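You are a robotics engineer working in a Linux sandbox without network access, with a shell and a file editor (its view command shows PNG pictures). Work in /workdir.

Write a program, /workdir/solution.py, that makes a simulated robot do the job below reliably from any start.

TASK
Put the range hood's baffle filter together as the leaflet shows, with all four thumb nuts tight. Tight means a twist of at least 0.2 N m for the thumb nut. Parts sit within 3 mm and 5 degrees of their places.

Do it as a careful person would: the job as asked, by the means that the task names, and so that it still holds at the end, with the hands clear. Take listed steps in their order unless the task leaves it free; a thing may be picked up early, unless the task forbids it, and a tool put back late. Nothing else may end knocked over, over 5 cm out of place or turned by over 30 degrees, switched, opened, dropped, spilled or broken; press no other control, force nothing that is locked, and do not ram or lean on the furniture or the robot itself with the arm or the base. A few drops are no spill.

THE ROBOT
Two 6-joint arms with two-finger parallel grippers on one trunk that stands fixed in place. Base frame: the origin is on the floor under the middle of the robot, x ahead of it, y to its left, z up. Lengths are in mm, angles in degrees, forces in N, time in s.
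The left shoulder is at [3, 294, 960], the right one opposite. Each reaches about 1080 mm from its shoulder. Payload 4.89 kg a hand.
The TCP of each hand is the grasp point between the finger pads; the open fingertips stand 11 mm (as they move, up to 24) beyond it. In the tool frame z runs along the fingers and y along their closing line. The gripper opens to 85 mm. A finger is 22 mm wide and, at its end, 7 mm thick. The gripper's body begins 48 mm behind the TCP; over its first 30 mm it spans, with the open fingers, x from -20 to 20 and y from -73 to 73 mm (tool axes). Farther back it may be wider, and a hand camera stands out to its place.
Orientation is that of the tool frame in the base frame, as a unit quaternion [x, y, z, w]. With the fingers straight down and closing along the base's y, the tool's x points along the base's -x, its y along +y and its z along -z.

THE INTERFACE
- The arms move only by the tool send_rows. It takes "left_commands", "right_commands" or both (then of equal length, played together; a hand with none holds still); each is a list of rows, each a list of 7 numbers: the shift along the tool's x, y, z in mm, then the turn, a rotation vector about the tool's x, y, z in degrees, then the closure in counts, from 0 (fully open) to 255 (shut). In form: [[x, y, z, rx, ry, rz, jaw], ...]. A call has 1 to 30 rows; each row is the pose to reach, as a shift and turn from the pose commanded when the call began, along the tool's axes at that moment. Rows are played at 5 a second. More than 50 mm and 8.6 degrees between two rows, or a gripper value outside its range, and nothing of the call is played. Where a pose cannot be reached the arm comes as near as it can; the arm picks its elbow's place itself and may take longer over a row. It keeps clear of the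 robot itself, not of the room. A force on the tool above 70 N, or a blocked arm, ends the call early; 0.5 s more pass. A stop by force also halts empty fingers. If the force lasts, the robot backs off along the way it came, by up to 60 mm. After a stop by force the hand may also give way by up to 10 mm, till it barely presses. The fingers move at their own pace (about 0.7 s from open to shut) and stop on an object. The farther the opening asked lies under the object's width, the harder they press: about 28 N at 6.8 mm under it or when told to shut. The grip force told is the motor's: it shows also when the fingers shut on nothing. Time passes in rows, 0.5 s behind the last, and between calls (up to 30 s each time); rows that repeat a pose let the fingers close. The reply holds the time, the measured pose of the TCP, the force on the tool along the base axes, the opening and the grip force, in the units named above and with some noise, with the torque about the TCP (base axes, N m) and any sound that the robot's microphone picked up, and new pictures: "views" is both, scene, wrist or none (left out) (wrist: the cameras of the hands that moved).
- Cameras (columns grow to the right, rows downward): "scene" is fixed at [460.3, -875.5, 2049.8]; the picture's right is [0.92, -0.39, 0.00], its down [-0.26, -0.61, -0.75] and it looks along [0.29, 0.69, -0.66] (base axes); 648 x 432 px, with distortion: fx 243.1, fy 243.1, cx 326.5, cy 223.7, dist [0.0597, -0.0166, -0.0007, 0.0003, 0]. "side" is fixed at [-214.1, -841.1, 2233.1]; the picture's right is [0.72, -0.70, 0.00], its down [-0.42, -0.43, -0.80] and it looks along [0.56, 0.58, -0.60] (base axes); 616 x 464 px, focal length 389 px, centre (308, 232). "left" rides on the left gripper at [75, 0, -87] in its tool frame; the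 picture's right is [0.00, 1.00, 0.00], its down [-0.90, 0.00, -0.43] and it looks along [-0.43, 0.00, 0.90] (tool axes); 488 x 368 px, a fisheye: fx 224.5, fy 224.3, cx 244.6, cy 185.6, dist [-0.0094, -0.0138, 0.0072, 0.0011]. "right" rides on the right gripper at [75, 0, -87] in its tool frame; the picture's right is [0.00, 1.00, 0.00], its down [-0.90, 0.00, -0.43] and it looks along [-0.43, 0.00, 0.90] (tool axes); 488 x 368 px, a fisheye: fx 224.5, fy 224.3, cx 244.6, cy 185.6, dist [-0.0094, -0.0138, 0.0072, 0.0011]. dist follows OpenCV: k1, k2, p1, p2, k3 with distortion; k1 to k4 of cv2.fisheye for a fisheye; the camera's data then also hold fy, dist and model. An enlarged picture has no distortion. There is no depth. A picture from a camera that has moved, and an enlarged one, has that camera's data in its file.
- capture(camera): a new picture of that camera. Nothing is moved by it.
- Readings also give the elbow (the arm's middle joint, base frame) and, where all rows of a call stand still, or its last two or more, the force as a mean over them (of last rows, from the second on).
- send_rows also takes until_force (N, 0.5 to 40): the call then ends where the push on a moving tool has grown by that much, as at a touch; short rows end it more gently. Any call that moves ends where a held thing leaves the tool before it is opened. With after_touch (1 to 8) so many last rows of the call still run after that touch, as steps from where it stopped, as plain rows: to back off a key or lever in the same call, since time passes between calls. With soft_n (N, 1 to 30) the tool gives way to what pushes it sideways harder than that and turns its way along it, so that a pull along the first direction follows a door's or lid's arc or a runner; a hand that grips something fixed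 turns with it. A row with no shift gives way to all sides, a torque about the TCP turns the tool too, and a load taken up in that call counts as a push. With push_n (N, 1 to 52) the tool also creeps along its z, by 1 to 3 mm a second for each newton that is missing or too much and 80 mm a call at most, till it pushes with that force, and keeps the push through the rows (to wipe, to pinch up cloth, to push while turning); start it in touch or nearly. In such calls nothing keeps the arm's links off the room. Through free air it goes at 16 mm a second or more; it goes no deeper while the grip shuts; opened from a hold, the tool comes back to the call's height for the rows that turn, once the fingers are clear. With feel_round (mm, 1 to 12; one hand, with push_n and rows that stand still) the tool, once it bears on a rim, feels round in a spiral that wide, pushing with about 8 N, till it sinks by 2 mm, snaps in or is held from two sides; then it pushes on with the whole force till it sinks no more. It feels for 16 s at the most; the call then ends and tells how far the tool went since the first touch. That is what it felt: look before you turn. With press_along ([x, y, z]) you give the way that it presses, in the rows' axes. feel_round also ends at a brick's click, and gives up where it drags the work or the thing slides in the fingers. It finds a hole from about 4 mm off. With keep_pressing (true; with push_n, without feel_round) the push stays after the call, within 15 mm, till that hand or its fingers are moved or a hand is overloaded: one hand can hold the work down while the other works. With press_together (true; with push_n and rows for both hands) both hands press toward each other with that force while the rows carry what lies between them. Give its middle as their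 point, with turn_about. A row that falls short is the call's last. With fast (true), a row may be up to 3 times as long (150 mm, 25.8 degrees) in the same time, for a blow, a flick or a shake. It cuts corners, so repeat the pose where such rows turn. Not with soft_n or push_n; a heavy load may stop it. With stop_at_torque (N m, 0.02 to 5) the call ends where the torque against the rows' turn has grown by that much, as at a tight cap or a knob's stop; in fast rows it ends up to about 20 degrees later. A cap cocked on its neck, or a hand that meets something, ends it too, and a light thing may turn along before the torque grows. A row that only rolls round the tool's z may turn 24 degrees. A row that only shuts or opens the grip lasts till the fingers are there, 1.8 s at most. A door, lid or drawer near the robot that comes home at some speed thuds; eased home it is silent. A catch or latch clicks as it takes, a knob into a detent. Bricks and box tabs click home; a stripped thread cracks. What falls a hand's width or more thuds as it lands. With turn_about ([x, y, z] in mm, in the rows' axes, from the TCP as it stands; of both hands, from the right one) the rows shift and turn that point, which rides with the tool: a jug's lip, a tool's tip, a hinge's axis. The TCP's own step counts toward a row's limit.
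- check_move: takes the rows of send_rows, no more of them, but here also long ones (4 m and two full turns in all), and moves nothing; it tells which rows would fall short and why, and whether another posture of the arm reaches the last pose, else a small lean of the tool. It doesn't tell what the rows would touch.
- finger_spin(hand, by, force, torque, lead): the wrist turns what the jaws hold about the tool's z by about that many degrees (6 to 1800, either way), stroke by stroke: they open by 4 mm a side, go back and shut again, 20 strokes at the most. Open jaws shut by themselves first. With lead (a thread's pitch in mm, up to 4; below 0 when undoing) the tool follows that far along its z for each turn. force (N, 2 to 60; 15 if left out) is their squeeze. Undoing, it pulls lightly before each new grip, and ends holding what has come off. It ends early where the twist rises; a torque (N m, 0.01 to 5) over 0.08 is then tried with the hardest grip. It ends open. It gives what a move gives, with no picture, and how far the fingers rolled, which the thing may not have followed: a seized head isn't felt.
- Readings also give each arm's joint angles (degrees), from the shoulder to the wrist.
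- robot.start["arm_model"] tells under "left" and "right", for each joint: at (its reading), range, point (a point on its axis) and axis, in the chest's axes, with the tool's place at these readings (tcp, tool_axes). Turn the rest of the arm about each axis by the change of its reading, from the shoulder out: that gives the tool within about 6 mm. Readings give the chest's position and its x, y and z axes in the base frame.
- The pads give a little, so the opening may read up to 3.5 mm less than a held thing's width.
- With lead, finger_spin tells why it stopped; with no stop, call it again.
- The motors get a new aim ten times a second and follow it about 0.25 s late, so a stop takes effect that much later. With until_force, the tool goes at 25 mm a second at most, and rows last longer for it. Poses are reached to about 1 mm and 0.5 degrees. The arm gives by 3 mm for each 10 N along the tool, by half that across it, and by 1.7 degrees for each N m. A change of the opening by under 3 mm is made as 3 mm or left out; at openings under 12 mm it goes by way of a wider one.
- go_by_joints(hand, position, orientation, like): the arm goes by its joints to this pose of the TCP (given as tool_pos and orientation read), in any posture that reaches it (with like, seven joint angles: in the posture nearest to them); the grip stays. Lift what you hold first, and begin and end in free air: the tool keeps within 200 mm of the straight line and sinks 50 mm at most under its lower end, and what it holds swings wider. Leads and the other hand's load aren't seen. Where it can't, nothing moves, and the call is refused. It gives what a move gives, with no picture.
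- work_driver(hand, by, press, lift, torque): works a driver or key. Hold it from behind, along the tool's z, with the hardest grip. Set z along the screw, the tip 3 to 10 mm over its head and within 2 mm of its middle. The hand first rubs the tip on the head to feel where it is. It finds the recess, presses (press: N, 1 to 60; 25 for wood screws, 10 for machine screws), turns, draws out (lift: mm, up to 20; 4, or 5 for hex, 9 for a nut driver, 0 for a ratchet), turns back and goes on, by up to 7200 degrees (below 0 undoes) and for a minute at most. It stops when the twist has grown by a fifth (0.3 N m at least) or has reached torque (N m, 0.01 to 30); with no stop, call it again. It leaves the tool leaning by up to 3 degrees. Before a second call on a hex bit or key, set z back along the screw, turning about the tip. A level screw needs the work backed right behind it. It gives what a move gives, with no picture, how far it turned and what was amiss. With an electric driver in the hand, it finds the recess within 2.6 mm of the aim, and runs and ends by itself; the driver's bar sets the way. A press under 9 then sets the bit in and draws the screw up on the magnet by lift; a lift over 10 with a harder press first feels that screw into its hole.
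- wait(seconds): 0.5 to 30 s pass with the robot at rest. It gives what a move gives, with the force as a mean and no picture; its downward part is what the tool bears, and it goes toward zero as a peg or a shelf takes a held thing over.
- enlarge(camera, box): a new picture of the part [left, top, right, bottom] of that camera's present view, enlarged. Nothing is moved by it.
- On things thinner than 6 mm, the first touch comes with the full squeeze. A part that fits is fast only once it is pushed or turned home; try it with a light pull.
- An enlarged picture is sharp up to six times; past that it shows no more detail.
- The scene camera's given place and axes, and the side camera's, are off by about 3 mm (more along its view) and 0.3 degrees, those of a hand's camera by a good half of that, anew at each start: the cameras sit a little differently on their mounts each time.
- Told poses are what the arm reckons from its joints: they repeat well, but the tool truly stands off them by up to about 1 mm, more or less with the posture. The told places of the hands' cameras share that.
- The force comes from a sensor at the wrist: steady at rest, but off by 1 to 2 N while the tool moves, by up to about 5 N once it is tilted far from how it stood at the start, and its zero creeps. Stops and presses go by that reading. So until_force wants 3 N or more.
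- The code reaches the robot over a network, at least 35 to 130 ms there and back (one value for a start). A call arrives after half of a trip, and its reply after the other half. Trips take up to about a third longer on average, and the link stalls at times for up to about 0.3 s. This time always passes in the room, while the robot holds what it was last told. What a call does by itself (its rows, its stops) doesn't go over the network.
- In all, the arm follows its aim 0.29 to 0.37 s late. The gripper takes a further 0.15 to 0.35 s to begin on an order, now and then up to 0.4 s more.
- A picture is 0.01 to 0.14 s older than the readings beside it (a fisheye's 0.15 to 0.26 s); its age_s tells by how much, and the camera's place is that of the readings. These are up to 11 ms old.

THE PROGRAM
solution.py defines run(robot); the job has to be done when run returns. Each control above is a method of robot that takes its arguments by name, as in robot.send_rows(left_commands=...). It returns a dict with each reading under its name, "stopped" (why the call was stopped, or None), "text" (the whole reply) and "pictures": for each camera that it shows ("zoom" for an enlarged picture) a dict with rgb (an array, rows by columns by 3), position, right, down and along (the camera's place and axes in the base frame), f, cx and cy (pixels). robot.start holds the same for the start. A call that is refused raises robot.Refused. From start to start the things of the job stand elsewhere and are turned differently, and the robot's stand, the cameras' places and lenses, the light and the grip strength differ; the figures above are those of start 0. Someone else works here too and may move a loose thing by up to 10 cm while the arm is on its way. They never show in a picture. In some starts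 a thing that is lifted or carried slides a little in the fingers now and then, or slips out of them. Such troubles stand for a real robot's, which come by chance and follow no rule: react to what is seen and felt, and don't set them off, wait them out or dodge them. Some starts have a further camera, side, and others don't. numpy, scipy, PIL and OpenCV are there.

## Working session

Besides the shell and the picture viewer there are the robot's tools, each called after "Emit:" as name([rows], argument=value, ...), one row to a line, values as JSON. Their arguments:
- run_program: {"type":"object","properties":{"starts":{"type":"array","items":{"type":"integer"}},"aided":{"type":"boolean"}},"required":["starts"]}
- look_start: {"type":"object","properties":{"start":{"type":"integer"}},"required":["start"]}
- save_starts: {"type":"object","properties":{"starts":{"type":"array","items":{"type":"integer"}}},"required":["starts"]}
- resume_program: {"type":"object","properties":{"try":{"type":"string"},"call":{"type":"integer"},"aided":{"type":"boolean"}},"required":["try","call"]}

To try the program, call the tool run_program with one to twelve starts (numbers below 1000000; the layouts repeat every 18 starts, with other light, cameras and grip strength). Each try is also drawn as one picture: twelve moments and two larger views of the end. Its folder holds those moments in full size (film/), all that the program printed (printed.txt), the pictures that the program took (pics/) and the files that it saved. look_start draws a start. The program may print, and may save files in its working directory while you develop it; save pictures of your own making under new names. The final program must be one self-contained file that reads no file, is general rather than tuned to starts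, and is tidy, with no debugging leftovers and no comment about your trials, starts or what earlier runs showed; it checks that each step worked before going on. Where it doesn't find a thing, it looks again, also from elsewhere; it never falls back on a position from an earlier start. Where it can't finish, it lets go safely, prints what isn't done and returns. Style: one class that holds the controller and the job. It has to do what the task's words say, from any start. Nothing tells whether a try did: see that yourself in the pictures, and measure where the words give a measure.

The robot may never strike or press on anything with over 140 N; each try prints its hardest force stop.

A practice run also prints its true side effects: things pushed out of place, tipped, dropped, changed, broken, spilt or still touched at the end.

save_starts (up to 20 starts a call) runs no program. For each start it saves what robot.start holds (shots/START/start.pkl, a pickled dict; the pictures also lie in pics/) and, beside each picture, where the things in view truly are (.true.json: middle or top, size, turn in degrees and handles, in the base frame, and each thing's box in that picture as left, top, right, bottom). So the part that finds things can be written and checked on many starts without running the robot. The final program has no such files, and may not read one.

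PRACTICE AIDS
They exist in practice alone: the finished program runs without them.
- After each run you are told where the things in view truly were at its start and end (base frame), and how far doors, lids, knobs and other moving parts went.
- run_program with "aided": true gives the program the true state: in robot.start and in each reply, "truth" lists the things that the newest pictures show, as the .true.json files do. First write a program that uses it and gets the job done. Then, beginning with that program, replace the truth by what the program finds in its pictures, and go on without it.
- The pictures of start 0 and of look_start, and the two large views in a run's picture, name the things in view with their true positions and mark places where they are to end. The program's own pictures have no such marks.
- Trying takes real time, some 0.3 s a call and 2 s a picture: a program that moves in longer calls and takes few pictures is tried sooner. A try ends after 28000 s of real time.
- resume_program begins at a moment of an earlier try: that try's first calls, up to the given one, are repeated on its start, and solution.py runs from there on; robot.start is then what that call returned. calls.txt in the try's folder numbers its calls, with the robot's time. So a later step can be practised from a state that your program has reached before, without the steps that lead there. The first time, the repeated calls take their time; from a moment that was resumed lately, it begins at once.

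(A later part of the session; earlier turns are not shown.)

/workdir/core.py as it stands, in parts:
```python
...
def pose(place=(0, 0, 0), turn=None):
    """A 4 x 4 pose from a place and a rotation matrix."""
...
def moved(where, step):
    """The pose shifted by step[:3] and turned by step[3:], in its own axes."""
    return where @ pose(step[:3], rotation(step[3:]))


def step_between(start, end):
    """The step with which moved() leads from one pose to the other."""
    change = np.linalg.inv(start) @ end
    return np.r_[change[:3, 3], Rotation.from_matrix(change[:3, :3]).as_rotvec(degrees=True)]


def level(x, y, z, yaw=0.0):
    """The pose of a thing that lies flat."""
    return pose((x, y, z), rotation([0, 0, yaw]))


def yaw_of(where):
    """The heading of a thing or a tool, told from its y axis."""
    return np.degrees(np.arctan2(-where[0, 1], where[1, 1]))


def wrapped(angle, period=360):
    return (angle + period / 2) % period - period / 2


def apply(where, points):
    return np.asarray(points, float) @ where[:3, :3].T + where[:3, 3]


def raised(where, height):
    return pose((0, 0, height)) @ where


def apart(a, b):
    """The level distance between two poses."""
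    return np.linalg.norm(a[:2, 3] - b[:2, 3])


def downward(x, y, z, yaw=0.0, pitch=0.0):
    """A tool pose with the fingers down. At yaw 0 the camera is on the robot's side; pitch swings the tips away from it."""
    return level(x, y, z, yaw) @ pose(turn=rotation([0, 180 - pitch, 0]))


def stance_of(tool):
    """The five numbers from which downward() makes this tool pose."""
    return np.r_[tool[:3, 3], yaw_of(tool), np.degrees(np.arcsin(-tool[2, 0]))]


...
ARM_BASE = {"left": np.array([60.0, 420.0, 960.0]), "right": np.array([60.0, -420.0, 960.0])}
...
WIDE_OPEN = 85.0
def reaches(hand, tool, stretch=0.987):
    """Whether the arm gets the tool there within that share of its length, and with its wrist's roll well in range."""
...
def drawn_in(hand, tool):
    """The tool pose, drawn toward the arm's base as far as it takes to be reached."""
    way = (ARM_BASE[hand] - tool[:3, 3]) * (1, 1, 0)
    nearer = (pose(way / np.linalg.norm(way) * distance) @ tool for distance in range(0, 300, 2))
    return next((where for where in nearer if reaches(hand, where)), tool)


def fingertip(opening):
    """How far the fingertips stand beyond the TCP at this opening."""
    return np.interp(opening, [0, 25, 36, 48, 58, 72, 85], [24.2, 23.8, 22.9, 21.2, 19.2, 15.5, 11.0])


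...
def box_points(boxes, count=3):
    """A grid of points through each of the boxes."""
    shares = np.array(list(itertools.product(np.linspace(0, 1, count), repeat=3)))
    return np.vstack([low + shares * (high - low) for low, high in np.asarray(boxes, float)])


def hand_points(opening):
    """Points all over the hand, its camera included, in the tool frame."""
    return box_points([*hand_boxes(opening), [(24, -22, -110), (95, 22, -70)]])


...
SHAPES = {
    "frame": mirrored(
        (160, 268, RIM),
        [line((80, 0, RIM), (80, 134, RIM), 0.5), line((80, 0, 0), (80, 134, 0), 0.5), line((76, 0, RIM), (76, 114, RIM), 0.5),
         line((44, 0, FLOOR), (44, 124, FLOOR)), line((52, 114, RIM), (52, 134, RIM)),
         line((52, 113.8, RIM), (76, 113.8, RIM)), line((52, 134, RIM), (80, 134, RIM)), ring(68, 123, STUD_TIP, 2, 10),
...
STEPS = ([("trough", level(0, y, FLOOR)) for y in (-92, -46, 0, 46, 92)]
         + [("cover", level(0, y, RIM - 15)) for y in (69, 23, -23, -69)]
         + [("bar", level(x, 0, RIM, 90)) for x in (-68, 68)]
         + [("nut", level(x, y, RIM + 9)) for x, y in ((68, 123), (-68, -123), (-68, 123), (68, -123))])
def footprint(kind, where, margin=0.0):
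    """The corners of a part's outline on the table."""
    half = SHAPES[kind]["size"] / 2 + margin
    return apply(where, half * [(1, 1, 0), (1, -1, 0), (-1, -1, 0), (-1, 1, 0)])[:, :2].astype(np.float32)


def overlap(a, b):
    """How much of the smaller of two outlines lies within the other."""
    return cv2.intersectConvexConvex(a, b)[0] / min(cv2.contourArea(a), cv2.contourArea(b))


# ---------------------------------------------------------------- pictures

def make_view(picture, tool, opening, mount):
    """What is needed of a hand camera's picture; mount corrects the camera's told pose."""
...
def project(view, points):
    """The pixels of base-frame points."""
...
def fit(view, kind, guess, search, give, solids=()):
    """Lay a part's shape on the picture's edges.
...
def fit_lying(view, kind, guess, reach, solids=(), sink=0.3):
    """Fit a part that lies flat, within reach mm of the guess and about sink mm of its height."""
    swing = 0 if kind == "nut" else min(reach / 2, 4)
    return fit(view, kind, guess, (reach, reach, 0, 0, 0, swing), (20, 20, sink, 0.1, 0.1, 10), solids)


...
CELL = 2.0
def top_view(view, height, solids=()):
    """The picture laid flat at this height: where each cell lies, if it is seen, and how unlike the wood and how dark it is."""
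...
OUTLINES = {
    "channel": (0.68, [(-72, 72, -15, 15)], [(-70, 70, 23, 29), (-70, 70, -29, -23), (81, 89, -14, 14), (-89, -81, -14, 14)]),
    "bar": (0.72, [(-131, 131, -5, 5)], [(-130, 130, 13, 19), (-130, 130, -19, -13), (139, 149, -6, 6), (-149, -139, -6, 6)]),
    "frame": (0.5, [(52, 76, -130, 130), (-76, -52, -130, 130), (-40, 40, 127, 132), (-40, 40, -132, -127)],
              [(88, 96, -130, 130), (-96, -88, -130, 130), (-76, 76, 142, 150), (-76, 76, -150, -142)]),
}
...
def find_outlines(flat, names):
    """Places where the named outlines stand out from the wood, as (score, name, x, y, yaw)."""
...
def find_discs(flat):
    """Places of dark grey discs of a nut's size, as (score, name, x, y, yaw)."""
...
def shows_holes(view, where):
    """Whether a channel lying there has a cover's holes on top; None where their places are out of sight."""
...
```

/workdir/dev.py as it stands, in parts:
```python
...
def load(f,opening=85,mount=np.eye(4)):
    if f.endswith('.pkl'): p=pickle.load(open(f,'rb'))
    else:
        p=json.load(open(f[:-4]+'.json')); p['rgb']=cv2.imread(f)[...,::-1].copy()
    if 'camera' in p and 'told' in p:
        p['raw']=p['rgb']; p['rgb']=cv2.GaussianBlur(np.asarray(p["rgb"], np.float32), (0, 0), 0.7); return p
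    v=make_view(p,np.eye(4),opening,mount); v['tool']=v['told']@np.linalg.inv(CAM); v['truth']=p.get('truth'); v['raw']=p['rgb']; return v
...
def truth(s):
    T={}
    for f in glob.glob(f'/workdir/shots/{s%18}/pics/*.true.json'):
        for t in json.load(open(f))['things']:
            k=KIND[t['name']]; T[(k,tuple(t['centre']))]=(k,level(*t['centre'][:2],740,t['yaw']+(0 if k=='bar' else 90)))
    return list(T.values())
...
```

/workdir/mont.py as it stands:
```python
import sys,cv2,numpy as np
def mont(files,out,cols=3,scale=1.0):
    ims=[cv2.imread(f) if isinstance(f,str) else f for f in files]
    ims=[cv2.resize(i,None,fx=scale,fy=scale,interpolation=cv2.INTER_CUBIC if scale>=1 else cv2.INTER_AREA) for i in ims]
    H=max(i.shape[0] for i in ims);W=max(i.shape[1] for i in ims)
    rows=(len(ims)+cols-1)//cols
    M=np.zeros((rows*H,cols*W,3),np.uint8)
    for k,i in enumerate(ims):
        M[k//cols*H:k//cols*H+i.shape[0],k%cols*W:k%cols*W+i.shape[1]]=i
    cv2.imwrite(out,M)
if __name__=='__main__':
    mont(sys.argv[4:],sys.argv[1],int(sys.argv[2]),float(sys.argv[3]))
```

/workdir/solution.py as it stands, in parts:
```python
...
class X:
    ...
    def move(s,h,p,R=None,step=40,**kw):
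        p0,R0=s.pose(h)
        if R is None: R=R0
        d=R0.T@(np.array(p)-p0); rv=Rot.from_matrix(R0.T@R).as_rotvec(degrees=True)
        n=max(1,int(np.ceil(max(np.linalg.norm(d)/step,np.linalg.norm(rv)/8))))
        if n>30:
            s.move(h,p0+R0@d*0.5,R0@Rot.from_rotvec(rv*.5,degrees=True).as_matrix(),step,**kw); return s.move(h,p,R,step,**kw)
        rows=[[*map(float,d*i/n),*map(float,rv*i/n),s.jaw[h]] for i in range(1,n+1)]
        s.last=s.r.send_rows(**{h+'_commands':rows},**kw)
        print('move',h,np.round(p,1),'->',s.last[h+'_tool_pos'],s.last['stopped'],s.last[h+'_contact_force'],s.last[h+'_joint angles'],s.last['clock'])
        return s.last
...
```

```bash
cd /workdir && cat > job.py <<'EOF'
# ---------------------------------------------------------------- the job

USUAL_TABLE = 740.0
CARRY = 62.0  # a carried part's underside, over the table
HOVER = 125.0  # the TCP over the table, for a close look
SQUEEZE = 8.0  # how far under a part's width the jaws are told to go
TIP_CLEARANCE = {"trough": 3.0, "cover": 3.0, "bar": 1.8, "nut": 3.5}  # the fingertips over the held part's underside
ENTRY = {"trough": 35.0, "cover": 35.0, "bar": 52.0, "nut": 52.0}  # a part's underside over the table while it is lined up
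PARKED = {"left": downward(450, 350, 1050), "right": downward(520, -480, 1030)}
LOOKOUTS = [("right", downward(780, -180, 1000, 0, 5)), ("right", downward(780, -480, 1000, 0, 5)),
            ("right", downward(900, -480, 960, 0, 15)), ("left", downward(760, 110, 1000, 0, 5)),
            ("left", downward(840, 110, 980, 0, 20))]
MORE_LOOKOUTS = [("right", downward(640, y, 980)) for y in (-600, -350, -100, 120)] + [("right", downward(850, -300, 960, 0, 12))]
MAP_CORNER, MAP_CELLS = np.array([300.0, -950.0]), (800, 520)
CLUTTER_HEIGHT = 150.0


def map_cells(points):
    """The columns and rows of the table's map at these points."""
    return np.clip(np.rint((points[..., :2] - MAP_CORNER) / CELL), 0, np.array(MAP_CELLS[::-1]) - 1).astype(np.int32)


def grip_on(kind, offset=0.0, pitch=0.0, skew=0.0):
    """A tool pose that holds a part across its width, in the part's frame: offset mm from its middle, toward the camera."""
    lean = np.sin(np.radians(pitch))
    tips = downward(11 * lean - offset, 0, TIP_CLEARANCE[kind] + 9 * abs(lean), skew, pitch)
    return moved(tips, (0, 0, -fingertip(SHAPES[kind]["size"][1]), 0, 0, 0))


def seating_grips(kind):
    """The (offset, pitch) with which a part can be put on its seat."""
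    if kind == "nut":
        return [(0, 0)]
    if kind == "bar":
        return [(46, 0)]
    return list(itertools.product((0, 22), (0, 6, 12)))


class FilterAssembly:
    """Finds the baffle filter's parts with the hand cameras and puts them together, step by step."""

    def __init__(self, robot):
        self.robot = robot
        self.reply = robot.start
        self.aim = {hand: self.tool(hand) for hand in ARM_BASE}
        self.opening = {hand: WIDE_OPEN for hand in ARM_BASE}
        self.mount = {hand: np.eye(4) for hand in ARM_BASE}
        self.table = USUAL_TABLE
        self.frame = None
        self.loose = []
        self.seated = []
        self.bare = np.zeros(MAP_CELLS, np.uint8)
        self.work_area = None

    # ------------------------------------------------------------ moving

    def tool(self, hand):
        return pose(self.reply[f"{hand}_tool_pos"], Rotation.from_quat(self.reply[f"{hand}_orientation"]).as_matrix())

    def width(self, hand):
        return self.reply[f"{hand}_gripper_width"]

    def move(self, hand, *targets, opening=None, pace=40.0, hold=0, **options):
        """Take the tool along straight lines through the targets, pace mm a row. Tells whether nothing stopped it."""
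        if opening is not None:
            self.opening[hand] = float(np.clip(opening, 0, WIDE_OPEN))
        stances = [stance_of(self.aim[hand])]
        for target in targets:
            change = stance_of(target) - stances[-1]
            count = int(np.ceil(max(np.linalg.norm(change[:3]) / pace, np.linalg.norm(change[3:]) / 7.5)))
            stances += list(stances[-1] + change * np.linspace(0, 1, count + 1)[1:, None])
        path = [downward(*stance) for stance in stances[1:] + stances[-1:] * max(hold, len(stances) == 1)]
        counts = 3 * (WIDE_OPEN - self.opening[hand])
        pieces = np.array_split(path, int(np.ceil(len(path) / 30)))
        for piece in pieces:
            rows = [[*map(float, step_between(self.aim[hand], where)), round(counts)] for where in piece]
            shown = {} if piece is pieces[-1] else {"views": "none"}
            self.reply = self.robot.send_rows(**{f"{hand}_commands": rows, **options, **shown})
            miss = step_between(piece[-1], self.tool(hand))
            log('  move', hand, stance_of(piece[-1]).round(1), 'miss', miss.round(2), 'F', self.reply[hand + '_contact_force'], 'T', self.reply[hand + '_torque'], 'w', self.width(hand), self.reply[hand + '_gripper_force'], self.reply['stopped'], self.reply['clock'], sounds(self.reply))  #DEV
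            if self.reply["stopped"] or np.linalg.norm(miss[:3]) > 5:
                self.aim[hand] = self.tool(hand)
                return False
            self.aim[hand] = moved(piece[-1], 0.2 * miss)
        return True

    def set_jaws(self, hand, opening):
        self.move(hand, opening=opening, hold=3)

    def rise(self, hand, height, **options):
        """Go straight up until the TCP is that high over the table, drawing in where the arm's reach asks for it."""
        above = raised(self.aim[hand], max(0.0, self.table + height - self.aim[hand][2, 3]))
        return self.move(hand, drawn_in(hand, above), **options)

    def travel(self, hand, target, **options):
        """Go to the target at the greater of both heights; long ways keep to the near side of the frame's middle."""
        other = "left" if hand == "right" else "right"
        if apart(self.aim[other], PARKED[other]) > 20:
            self.move(other, *self.way(other, PARKED[other]))
        return self.move(hand, *self.way(hand, target), **options)

    def way(self, hand, target):
        ends = [self.aim[hand].copy(), target.copy()]
        height = max(end[2, 3] for end in ends)
        for end in ends:
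            end[2, 3] = height
            if self.frame is not None and apart(self.aim[hand], target) > 150:
                end[0, 3] = min(end[0, 3], self.frame[0, 3])
        lifted = raised(self.aim[hand], height - self.aim[hand][2, 3])
        return [drawn_in(hand, where) for where in [lifted, *ends, raised(target, height - target[2, 3])]] + [target]

    def lower(self, hand, target, pace=5.0, force=6.0):
        """Go to the target, but no farther than a touch. Tells how far over the target the tool ended."""
        self.move(hand, target, pace=pace, until_force=force)
        return self.tool(hand)[2, 3] - target[2, 3]

    # ------------------------------------------------------------ looking

    def view(self, hand):
        """The picture of the last reply, or a new one."""
        if hand not in (self.reply.get("pictures") or {}):
            self.move(hand, hold=2, views="wrist")
        view = make_view(self.reply["pictures"][hand], self.tool(hand), self.width(hand), self.mount[hand])
        keep_view(self, view, self.reply["pictures"][hand])  #DEV
        return view

    def look_from(self, hand, where, **options):
        self.travel(hand, drawn_in(hand, where), hold=2, views="wrist", **options)
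        return self.view(hand)

    def fitted(self):
        """The seated parts, as pairs of kind and pose."""
        return [(kind, self.frame @ seat) for kind, seat in self.seated]

    def adopt_frame(self, where):
        self.frame = level(*where[:2, 3], self.table, wrapped(yaw_of(where), 180))

    def follow_frame(self, view, held=(), reach=5.0):
        """Refine the frame's pose. Tells whether the frame is still about where it was."""
        found = fit_lying(view, "frame", self.frame, reach, [*self.fitted(), *held])
        log('  frame', round(found['quality'], 2), step_between(self.frame, found['pose']).round(2), fits=[found])  #DEV
        if found["quality"] > 0.4:
            self.adopt_frame(found["pose"])
        return found["quality"] > 0.4

    def take_stock(self, view, held=()):
        """Bring the frame's place, the list of loose parts and the map of the table up to date with a picture."""
        flat = top_view(view, self.table + 12, held)
        outlines = sorted(find_outlines(flat, OUTLINES) + find_discs(flat), reverse=True)
        for score, _, x, y, yaw in [outline for outline in outlines if outline[1] == "frame"][:1]:
            guess = level(x, y, self.table, yaw)
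            if self.frame is None or apart(guess, self.frame) > 12 or abs(wrapped(yaw - yaw_of(self.frame), 180)) > 5:
                found = fit_lying(view, "frame", guess, 8, held, sink=2)
                log('  frame outline', round(score, 2), round(found['quality'], 2), show(found['pose']), fits=[found])  #DEV
                if found["quality"] > 0.4 and score > 0.6:
                    self.adopt_frame(found["pose"])
        taken = [] if self.frame is None else [footprint("frame", self.frame)]
        self.loose = [part for part in self.loose if not self.shows_wood(view, flat, part)]
        for outline in outlines:
            part = None if outline[1] == "frame" else self.identify(view, outline, taken, held)
            if part:
                taken.append(footprint(part["kind"], part["pose"]))
                rivals = [old for old in self.loose if overlap(footprint(old["kind"], old["pose"]), taken[-1]) > 0.3]
                if all(part["score"] > old["score"] - 0.12 for old in rivals):
                    self.loose = [old for old in self.loose if not any(old is rival for rival in rivals)] + [part]
        self.map_table(view, held)

    def identify(self, view, outline, taken, held):
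        """The part that an outline belongs to, if any."""
        score, kind, x, y, yaw = outline
        guess = level(x, y, self.table, yaw)
        if any(overlap(footprint("cover" if kind == "channel" else kind, guess), other) > 0.3 for other in taken):
            return None
        if kind == "channel":
            holes = shows_holes(view, fit_lying(view, "cover", guess, 7, held, sink=2)["pose"])
            if holes is None:
                return None
            kind = "cover" if holes else "trough"
        found = fit_lying(view, kind, guess, 7, held, sink=2)
        log('  seen', kind, round(score, 2), round(found['quality'], 2), show(found['pose']), fits=[found])  #DEV
        if found["quality"] < 0.3:
            return None
        return {"kind": kind, "pose": level(*found["pose"][:2, 3], self.table, yaw_of(found["pose"])), "score": score, "view": view}

    def shows_wood(self, view, flat, part):
        """Whether the picture shows bare table where the part was."""
        half = SHAPES[part["kind"]]["size"] * (0.35, 0.2, 0)
        points = apply(part["pose"], box_points([(-half, half)], 7))
        column, row = np.rint((points[:, :2] - flat["points"][0, 0, :2]) / CELL).astype(int).T
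        inside = (np.minimum(column, row) >= 0) & (np.maximum(column, row) < len(flat["seen"]))
        cells = row[inside], column[inside]
        return np.sum(flat["seen"][cells] & (flat["foreign"][cells] < 0.2)) > 0.4 * len(points)

    def map_table(self, view, held):
        """Mark the table as bare where the picture shows wood or one of the filter's own parts."""
        flat = top_view(view, self.table, held)
        column, row = map_cells(flat["points"][flat["seen"] & (flat["foreign"] < 0.3) & ~flat["gaudy"]]).T
        self.bare[row, column] = 1
        for part in self.loose:
            cv2.fillConvexPoly(self.bare, map_cells(footprint(part["kind"], part["pose"], 8)), 1)
        if self.frame is not None:
            cv2.fillConvexPoly(self.bare, map_cells(footprint("frame", self.frame, 12)), 1)

    def survey(self, lookouts, until=lambda: False):
        """Look over the table from these places, or until what is sought has been found."""
        for hand, where in lookouts:
            if until():
                return
            self.take_stock(self.look_from(hand, where, opening=WIDE_OPEN))

    # ------------------------------------------------------------ getting ready

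    def prepare(self):
        """Find everything, feel the table's height and learn how the right hand's camera sits."""
        self.survey(LOOKOUTS)
        self.survey(MORE_LOOKOUTS, until=lambda: self.frame is not None)
        if self.frame is None:
            raise RuntimeError("the frame was not found")
        outlines = [footprint(part["kind"], part["pose"]) for part in self.loose if part["score"] > 0.7]
        self.work_area = cv2.convexHull(np.vstack([footprint("frame", self.frame), *outlines]))
        if not any(self.feel_table() and self.calibrate() for _ in range(4)):
            raise RuntimeError("the frame could not be measured")

    def over_frame(self, turn=0.0):
        return downward(self.frame[0, 3] - 20, self.frame[1, 3], self.table + 140, yaw_of(self.frame) + turn)

    def feel_table(self):
        """Touch the table through the empty frame."""
        self.take_stock(self.look_from("right", self.over_frame(), opening=WIDE_OPEN))
        spot = drawn_in("right", self.frame @ downward(0, -40, fingertip(0)))
        self.move("right", raised(spot, 60), opening=0, hold=3)
        if self.lower("right", raised(spot, 8)) < 1.5:
            self.lower("right", raised(spot, -12), pace=1.0, force=4)
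        touched = self.reply["stopped"]
        height = self.tool("right")[2, 3] - fingertip(0)
        log('table', height, self.reply['text'])  #DEV
        self.rise("right", 100)
        if not touched or abs(height - self.table) > 7:
            return False
        self.table = height
        for where in [self.frame] + [part["pose"] for part in self.loose]:
            where[2, 3] = height
        return True

    def calibrate(self):
        """Find the camera mount with which three views of the frame, from different sides, agree."""
        views = [self.look_from("right", self.over_frame(turn), opening=WIDE_OPEN) for turn in (-70, 70, 0)]
        state = np.zeros(9)

        def unpack(values):
            return moved(self.frame, (*values[:2], 0, 0, 0, values[2])), moved(np.eye(4), values[3:])

        def misses(values):
            frame, mount = unpack(values)
            across = [np.sum((project({**view, "camera": view["told"] @ mount}, apply(frame, found["points"])) - found["pixels"])
                             * found["normal"], 1) * np.sqrt(found["weight"]) for view, found in zip(views, fits)]
            return np.concatenate([*across, values[3:] / (2, 2, 2, 0.2, 0.2, 0.2)])

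        for reach, sink in ((7, 4), (2, 1), (0.5, 0.3)):
            frame, mount = unpack(state)
            fits = [fit_lying({**view, "camera": view["told"] @ mount}, "frame", frame, reach, sink=sink) for view in views]
            if min(found["quality"] for found in fits) < 0.3:
                return False
            state = least_squares(misses, state, loss="soft_l1", x_scale="jac", max_nfev=20).x
            log('calib', state.round(2), [round(found['quality'], 2) for found in fits], [step_between(frame, found['pose']).round(2)[[0, 1, 2, 5]] for found in fits])  #DEV
        if max(apart(found["pose"], frame) for found in fits) > 0.8:
            return False
        self.frame, self.mount["right"] = unpack(state)
        return True

    # ------------------------------------------------------------ choosing grips

    def height_maps(self, without=None):
        """How high things stand on the table, grown sideways by a tight and by a wide margin."""
        clutter = cv2.morphologyEx(1 - self.bare, cv2.MORPH_OPEN, np.ones((5, 5), np.uint8))
        heights = clutter.astype(np.float32) * CLUTTER_HEIGHT
        solids = [("frame", self.frame), *self.fitted(), *((part["kind"], part["pose"]) for part in self.loose if part is not without)]
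        tops = [apply(where, [(low[0], low[1], high[2]), (high[0], low[1], high[2]), high, (low[0], high[1], high[2])])
                for kind, where in solids for low, high in SHAPES[kind]["boxes"]]
        for top in sorted(tops, key=lambda corners: corners[:, 2].max()):
            cv2.fillConvexPoly(heights, map_cells(top), float(top[:, 2].max() - self.table))
        return [cv2.dilate(heights, cv2.getStructuringElement(cv2.MORPH_ELLIPSE, (size, size))) for size in (3, 13)]

    def crowding(self, maps, points):
        """A cost for how far these points reach into things on the table, or come close to them."""
        column, row = map_cells(points).T
        tight, wide = (np.clip(heights[row, column] - np.maximum(points[:, 2] - self.table, 0), 0, None) for heights in maps)
        return 10 * np.sum(np.minimum(tight / 5, 1)) + 0.3 * np.sum(np.minimum(wide / 5, 1))

    def seats_with(self, kind, seat, grip):
        """Whether the right hand reaches the seat with this grip."""
        return reaches("right", raised(self.frame @ seat, CARRY - seat[2, 3]) @ grip)

    def plan_pick(self, part, seat):
        """The best way to take a part: one that goes straight to the seat, or else one that brings it nearer."""
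        kind, (length, width, _) = part["kind"], SHAPES[part["kind"]]["size"]
        maps = self.height_maps(without=part)
        turns = range(0, 360, 15) if kind == "nut" else (0, 180)
        offsets = (0,) if kind == "nut" else (0, 22, 46, -22, -46, 58, -58)
        skews = (0,) if kind == "nut" else (0, 20, -20)
        plans = []
        for hand, turn, offset, pitch, skew in itertools.product(ARM_BASE, turns, offsets, range(0, 37, 3), skews):
            lying = moved(part["pose"], (0, 0, 0, 0, 0, turn))
            tool = lying @ grip_on(kind, offset, pitch, skew)
            if not reaches(hand, tool):
                continue
            grip = grip_on(kind, offset, pitch)
            direct = hand == "right" and not skew and (offset, pitch) in seating_grips(kind) and self.seats_with(kind, seat, grip)
            opening = width + (10 if not skew else 20)
            cost = (60 * (not direct) + pitch * (1.0 if hand == "right" else 1.5) + 0.2 * abs(offset) + 1.5 * abs(skew)
                    + 0.05 * abs(yaw_of(tool)) + self.crowding(maps, apply(tool, hand_points(opening))))
            plans.append({"cost": cost, "hand": hand, "part": part, "kind": kind, "tool": tool, "grip": grip,
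                          "opening": opening, "direct": direct,
                          "how": (turn, offset, pitch, skew),  #DEV
                          })
        return min(plans, key=lambda plan: plan["cost"], default=None)

    def plan_next(self, kind, seat):
        """The best pick among the loose parts of a kind; looks over the table again if none is known."""
        def known():
            return [part for part in self.loose if part["kind"] == kind]

        self.survey(sorted(LOOKOUTS + MORE_LOOKOUTS, key=lambda place: apart(place[1], self.aim["right"])), until=known)
        plans = [plan for plan in (self.plan_pick(part, seat) for part in known()) if plan]
        if not plans:
            raise RuntimeError(f"no {kind} was found within reach")
        return min(plans, key=lambda plan: plan["cost"] + 0.03 * apart(plan["tool"], self.frame) + 200 * max(0, 0.75 - plan["part"]["score"]))

    # ------------------------------------------------------------ taking and moving parts

    def holds(self, plan):
        return -5 < self.width(plan["hand"]) - SHAPES[plan["kind"]]["size"][1] < 3

    def carry_height(self, plan):
        return CARRY + plan["grip"][2, 3]

    def close_in(self, plan, seat):
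        """Look at the planned part from close above. Gives the plan made anew from that picture, if the part is still there."""
        hand, old = plan["hand"], plan["part"]
        x, y, _, yaw, pitch = stance_of(plan["tool"])
        back = 60 * np.tan(np.radians(pitch))
        view = self.look_from(hand, level(x, y, self.table, yaw) @ downward(-back, 0, HOVER, 0, pitch), opening=WIDE_OPEN)
        old["score"] = 0.5
        self.take_stock(view)
        self.loose = [part for part in self.loose if part is not old]
        for part in self.loose:
            if part["view"] is view and part["kind"] == old["kind"] and apart(part["pose"], old["pose"]) < 25:
                plan = self.plan_pick(part, seat)
                if plan and plan["hand"] == hand:
                    return plan
        return None

    def pick(self, plan):
        """Take the part and lift it. Tells whether the hand holds it."""
        hand, tool = plan["hand"], plan["tool"]
        log('pick', hand, plan['kind'], plan['how'], plan['direct'], round(plan['cost'], 1), show(plan['part']['pose']))  #DEV
        self.travel(hand, drawn_in(hand, raised(tool, 55)), opening=plan["opening"])
        self.move(hand, drawn_in(hand, raised(tool, 22)), pace=15)
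        if self.lower(hand, tool) < 1.5:
            self.set_jaws(hand, SHAPES[plan["kind"]]["size"][1] - SQUEEZE)
            if self.holds(plan):
                self.loose = [part for part in self.loose if part is not plan["part"]]
                self.rise(hand, self.carry_height(plan), pace=15)
                return self.holds(plan)
            self.set_jaws(hand, plan["opening"])
        self.rise(hand, HOVER)
        return False

    def find_in_hand(self, plan, view):
        """Correct the grip by the picture, as the part may have slid between the pads."""
        guess = view["tool"] @ np.linalg.inv(plan["grip"])
        swing = 0 if plan["kind"] == "nut" else 6
        found = fit(view, plan["kind"], guess, (5, 0, 3, 0, swing, 0), (5, 0.5, 2, 0.3, 3, 0.5))
        log('  held', round(found['quality'], 2), step_between(guess, found['pose']).round(2), fits=[found])  #DEV
        if found["quality"] > 0.3:
            plan["grip"] = np.linalg.inv(found["pose"]) @ view["tool"]
        return found["quality"] > 0.3

    def free_spot(self, plan):
        """A clear place near the held part where it can be put down, and from which it can go straight to the frame."""
        hand, kind, grip = plan["hand"], plan["kind"], plan["grip"]
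        maps, (length, width, height) = self.height_maps(), SHAPES[kind]["size"]
        regrip = grip_on(kind, *seating_grips(kind)[0])
        points = np.vstack([box_points([[(-length / 2, -width / 2, 0), (length / 2, width / 2, 0)]], 8),
                            *(apply(tool, hand_points(width + 14)) for tool in (grip, regrip))])
        here = self.aim[hand] @ np.linalg.inv(grip)
        (left, top), (right, bottom) = self.work_area.min((0, 1)), self.work_area.max((0, 1))
        spots = []
        for x, y, yaw in itertools.product(np.arange(left, right, 16), np.arange(top, bottom, 16), (0, 30, -30, 85, -85)):
            spot = level(x, y, self.table, yaw)
            inside = all(cv2.pointPolygonTest(self.work_area, tuple(map(float, corner)), True) > -5 for corner in footprint(kind, spot))
            if inside and reaches(hand, spot @ grip, 0.97) and reaches("right", spot @ regrip, 0.96):
                cost = 3 * self.crowding(maps, apply(spot, points)) + 0.05 * apart(spot, here) + 0.05 * abs(yaw)
                spots.append((cost, len(spots), spot))
        log('spot', min(spots)[0], show(min(spots)[2]))  #DEV
        return min(spots)[2] if spots else None

    def put_down(self, plan):
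        """Lay the held part on a free spot of the table."""
        hand, kind = plan["hand"], plan["kind"]
        spot = self.free_spot(plan)
        tool = spot @ plan["grip"]
        self.travel(hand, drawn_in(hand, raised(tool, CARRY)), pace=30)
        if self.holds(plan):
            self.move(hand, raised(tool, 22), pace=15)
            self.lower(hand, raised(tool, -2), pace=3, force=5)
            self.loose.append({"kind": kind, "pose": spot, "score": 0.8, "view": None})
        self.set_jaws(hand, SHAPES[kind]["size"][1] + 10)
        self.rise(hand, HOVER)

    # ------------------------------------------------------------ seating parts

    def line_up(self, plan, seat, height):
        """Bring the held part over its seat, that high over the table, and measure it and the frame there."""
        target = raised(self.frame @ seat, height - seat[2, 3]) @ plan["grip"]
        view = self.look_from("right", target, pace=30)
        if not self.holds(plan) or not self.find_in_hand(plan, view):
            return False
        return self.follow_frame(view, [(plan["kind"], view["tool"] @ np.linalg.inv(plan["grip"]))])

    def insert(self, plan, seat):
        """Lower the held part onto its seat and let go."""
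        kind = plan["kind"]
        if not (self.line_up(plan, seat, CARRY) and self.line_up(plan, seat, ENTRY[kind])):
            return False
        home = self.frame @ seat @ plan["grip"]
        self.move("right", raised(home, ENTRY[kind] - seat[2, 3]), hold=1)
        short = self.lower("right", raised(home, -2), pace=1.5) - 2
        log('insert', kind, 'short', round(short, 2), step_between(home, self.tool('right')).round(2))  #DEV
        if kind == "nut":  #DEV
            return True  #DEV
        self.set_jaws("right", SHAPES[kind]["size"][1] + 4)
        self.move("right", raised(self.aim["right"], 30), pace=10)
        self.rise("right", HOVER, opening=WIDE_OPEN, hold=3, views="wrist")
        view = self.view("right")
        self.seated.append((kind, seat))
        self.follow_frame(view)
        found = fit(view, kind, self.frame @ seat, (3, 3, 0, 0, 0, 1), (5, 5, 2, 0.5, 2, 3), [("frame", self.frame), *self.fitted()[:-1]])
        log('  seated', round(found['quality'], 2), step_between(self.frame @ seat, found['pose']).round(2), fits=[found])  #DEV
        return True

    def fit_part(self, kind, seat):
        for _ in range(12):
            plan = self.close_in(self.plan_next(kind, seat), seat)
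            if plan is None or not self.pick(plan):
                continue
            if not plan["direct"]:
                self.put_down(plan)
            elif self.insert(plan, seat):
                return
            else:
                raise RuntimeError("insert")
        raise RuntimeError(f"a {kind} could not be seated")

    def assemble(self):
        if not restore(self):  #DEV
          self.prepare()
        for kind, seat in STEPS[len(self.seated):11]:
            checkpoint(self)  #DEV
            self.fit_part(kind, seat)
        checkpoint(self)  #DEV


def run(robot):
    job = FilterAssembly(robot)
    try:
        job.assemble()
    except RuntimeError as trouble:
        print(f"Not finished: {trouble}.")
EOF
cat > devhooks.py <<'EOF'
import pickle, os, re
np.set_printoptions(suppress=True, linewidth=250)
_D = {'n': 0, 'fits': {}, 'job': None}
RESUME = None
def show(w): return np.round(np.r_[w[:3,3],step_between(level(0,0,0,yaw_of(w)),w)[3:5],yaw_of(w)],2)
def sounds(reply):
    return [l for l in reply['text'].split('\n') if re.search('sound|heard|microphone|short', l, re.I)] or ''
def log(*a, fits=None):
    with open('log.txt', 'a') as f: print(*a, file=f)
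    if fits:
        with open('fits.pkl', 'ab') as f: pickle.dump((_D['n'], a[0], fits), f)
def keep_view(job, view, picture):
    _D['n'] += 1
    os.makedirs('views', exist_ok=True)
    pickle.dump({**view, 'rgb': np.asarray(picture['rgb']), 'truth': job.reply.get('truth'), 'frame': job.frame, 'seated': list(job.seated), 'table': job.table}, open(f"views/{_D['n']:03d}.pkl", 'wb'))
    log(' view', _D['n'])
def checkpoint(job):
    state = {k: v for k, v in job.__dict__.items() if k not in ('robot', 'reply')}
    state['loose'] = [{**p, 'view': None} for p in job.loose]
    pickle.dump(state, open(f"state{len(job.seated)}.pkl", 'wb'))
    log('CHECKPOINT', len(job.seated), 'clock', job.reply['clock'], [(p['kind'], *p['pose'][:2,3].round().astype(int).tolist(), round(float(p['score']),2)) for p in job.loose])
def restore(job):
    if RESUME is None: return False
    job.__dict__.update(pickle.load(open(RESUME, 'rb')))
    return True
EOF
cat > build.py <<'EOF'
import sys,re
mode=sys.argv[1] if len(sys.argv)>1 else 'dev'
core,job=open('/workdir/core.py').read(),open('/workdir/job.py').read()
if mode=='final':
    src=core+'\n\n'+job
    src=''.join(l for l in src.splitlines(True) if '#DEV' not in l)
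    src=re.sub(r',\n\s*\}\n','}\n',src) if False else src
else:
    hooks=open('/workdir/devhooks.py').read()
    if len(sys.argv)>2 and sys.argv[2]!='-': hooks=hooks.replace('RESUME = None',f'RESUME = {sys.argv[2]!r}')
    src=core+'\n\n'+hooks+'\n\n'+job
    if len(sys.argv)>3: src+='\n\n'+open(sys.argv[3]).read()
open('/workdir/solution.py','w').write(src)
compile(src,'solution.py','exec')
EOF
python3 build.py dev && cd /tmp && python3 -c "
import sys,time; sys.path.insert(0,'/workdir')
from solution import *
import dev,types
for s in range(18):
    d=pickle.load(open(f'/workdir/shots/{s}/start.pkl','rb'))
    j=FilterAssembly(types.SimpleNamespace(start=d)); T=dev.truth(s); j.adopt_frame([w for k,w in T if k=='frame'][0]); j.bare[:]=1
    j.loose=[dict(kind=k,pose=w,score=1) for k,w in T if k!='frame']
    out=[];t=time.time()
    for p in j.loose:
        seat=[x for k,x in STEPS if k==p['kind']][1 if p['kind']=='nut' else 0]
        q=j.plan_pick(p,seat)
        if q is None or q['cost']>12: out.append((p['kind'],*p['pose'][:2,3].astype(int).tolist())+((q['hand'][0],q['how'][1:],int(q['direct']),int(q['cost'])) if q else (None,)))
    print(s,round(time.time()-t,1),[o for o in out if o[0]!='bar' or o[-1]>16])
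"
```

```text
0 1.8 [('trough', 858, 134, 'l', (0, 0, 0), 0, 63)]
1 1.7 [('trough', 906, 176, 'l', (0, 0, 0), 0, 60), ('trough', 905, 82, 'l', (0, 0, 0), 0, 60), ('nut', 1047, -470, 'r', (0, 18, 0), 0, 78)]
2 1.6 [('trough', 858, 139, 'r', (22, 12, 0), 1, 16), ('trough', 941, -25, 'r', (22, 12, 0), 1, 16), ('trough', 1008, 59, 'l', (58, 12, 0), 0, 89), ('nut', 997, -628, 'r', (0, 12, 0), 0, 72)]
3 1.8 [('trough', 924, 143, 'l', (0, 0, 0), 0, 60)]
4 1.7 [('trough', 905, 155, 'l', (0, 0, 0), 0, 61), ('trough', 970, 69, 'l', (58, 3, 0), 0, 76), ('nut', 1050, -478, 'r', (0, 21, 0), 0, 81)]
5 1.7 [('trough', 959, 98, 'l', (46, 21, 0), 0, 105), ('trough', 865, 110, 'l', (0, 0, 0), 0, 63), ('nut', 974, -378, 'r', (0, 3, 0), 0, 63)]
6 1.7 [('trough', 1017, 149, 'l', (58, 6, 0), 0, 80)]
7 1.7 [('trough', 915, 20, 'r', (0, 12, 0), 1, 12), ('trough', 928, 139, 'l', (0, 0, 0), 0, 63)]
8 1.7 [('trough', 889, 178, 'l', (0, 0, 0), 0, 60), ('trough', 890, 105, 'l', (0, 0, 0), 0, 60)]
9 1.8 [('trough', 969, 136, 'l', (46, 0, 0), 0, 71), ('nut', 976, -496, 'r', (0, 3, 0), 0, 63)]
10 1.8 [('trough', 894, 97, 'l', (0, 0, 0), 0, 61), ('nut', 992, -500, 'r', (0, 6, 0), 0, 66), ('nut', 1065, -413, 'r', (0, 24, 0), 0, 84)]
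11 1.7 [('trough', 979, 127, 'l', (58, 3, 0), 0, 76), ('nut', 1069, -565, 'r', (0, 27, 0), 0, 87)]
12 1.8 [('trough', 919, 107, 'l', (0, 0, 0), 0, 60), ('nut', 1033, -487, 'r', (0, 15, 0), 0, 75)]
13 1.8 [('trough', 916, 189, 'l', (0, 0, 0), 0, 60)]
14 1.8 [('trough', 934, 148, 'l', (22, 0, 0), 0, 65)]
15 1.7 [('trough', 935, 168, 'l', (0, 0, 0), 0, 60), ('trough', 954, 62, 'l', (58, 0, 0), 0, 72)]
16 1.7 [('trough', 782, 169, 'l', (0, 0, 0), 0, 61), ('trough', 901, 71, 'r', (22, 12, 0), 1, 16), ('nut', 996, -444, 'r', (0, 6, 0), 0, 66)]
17 1.8 [('trough', 929, 116, 'l', (22, 0, 0), 0, 65)]
```

Emit:
run_program(starts=[0], aided=true)

```text
start 0: the program ran to its end; ended at 263 s after 108 calls; force stops 0; side effects: none; picture: runs/007_start0/film.png
truly, at the start (base frame, mm): filter frame middle [856.0, -181.0, 763.0], turned 95.0 degrees; grease trough middle [698.0, -3.0, 747.0], turned -93.0 degrees; grease trough middle [710.0, 62.0, 747.0], turned -92.0 degrees; grease trough middle [720.0, 152.0, 747.0], turned -116.0 degrees; grease trough middle [883.0, 4.0, 747.0], turned -82.0 degrees; grease trough middle [858.0, 134.0, 747.0], turned 165.0 degrees; baffle cover middle [738.0, -364.0, 747.0], turned -91.0 degrees; baffle cover middle [695.0, -428.0, 747.0], turned -85.0 degrees; baffle cover middle [785.0, -562.0, 747.0], turned -81.0 degrees; baffle cover middle [888.0, -428.0, 747.0], turned -95.0 degrees; clamp bar middle [622.0, -185.0, 744.0], turned -89.0 degrees; clamp bar middle [701.0, -177.0, 744.0], turned -83.0 degrees; thumb nut middle [710.0, -486.0, 748.0], turned 149.0 degrees; thumb nut middle [645.0, -546.0, 748.0], turned -91.0 degrees; thumb nut middle [956.0, -596.0, 748.0], turned 23.0 degrees; thumb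 nut middle [949.0, -513.0, 748.0], turned -76.0 degrees
truly, at the end (base frame, mm): filter frame middle [856.0, -181.0, 763.0], turned 95.0 degrees; grease trough middle [673.0, 13.0, 747.0], turned -94.0 degrees; grease trough middle [710.0, 62.0, 747.0], turned -92.0 degrees; grease trough middle [860.0, -227.0, 752.0], turned -85.0 degrees; grease trough middle [864.0, -274.0, 752.0], turned -85.0 degrees; grease trough middle [858.0, 134.0, 747.0], turned 165.0 degrees; baffle cover middle [738.0, -364.0, 747.0], turned -91.0 degrees; baffle cover middle [695.0, -428.0, 747.0], turned -85.0 degrees; baffle cover middle [785.0, -562.0, 747.0], turned -81.0 degrees; baffle cover middle [888.0, -428.0, 747.0], turned -95.0 degrees; clamp bar middle [622.0, -185.0, 744.0], turned -89.0 degrees; clamp bar middle [701.0, -177.0, 744.0], turned -83.0 degrees; thumb nut middle [710.0, -486.0, 748.0], turned 149.0 degrees; thumb nut middle [645.0, -546.0, 748.0], turned -91.0 degrees; thumb nut middle [956.0, -596.0, 748.0], turned 23.0 degrees; thumb nut middle [949.0, -513.0, 748.0], turned -76.0 degrees
Not finished: a trough could not be seated.
```

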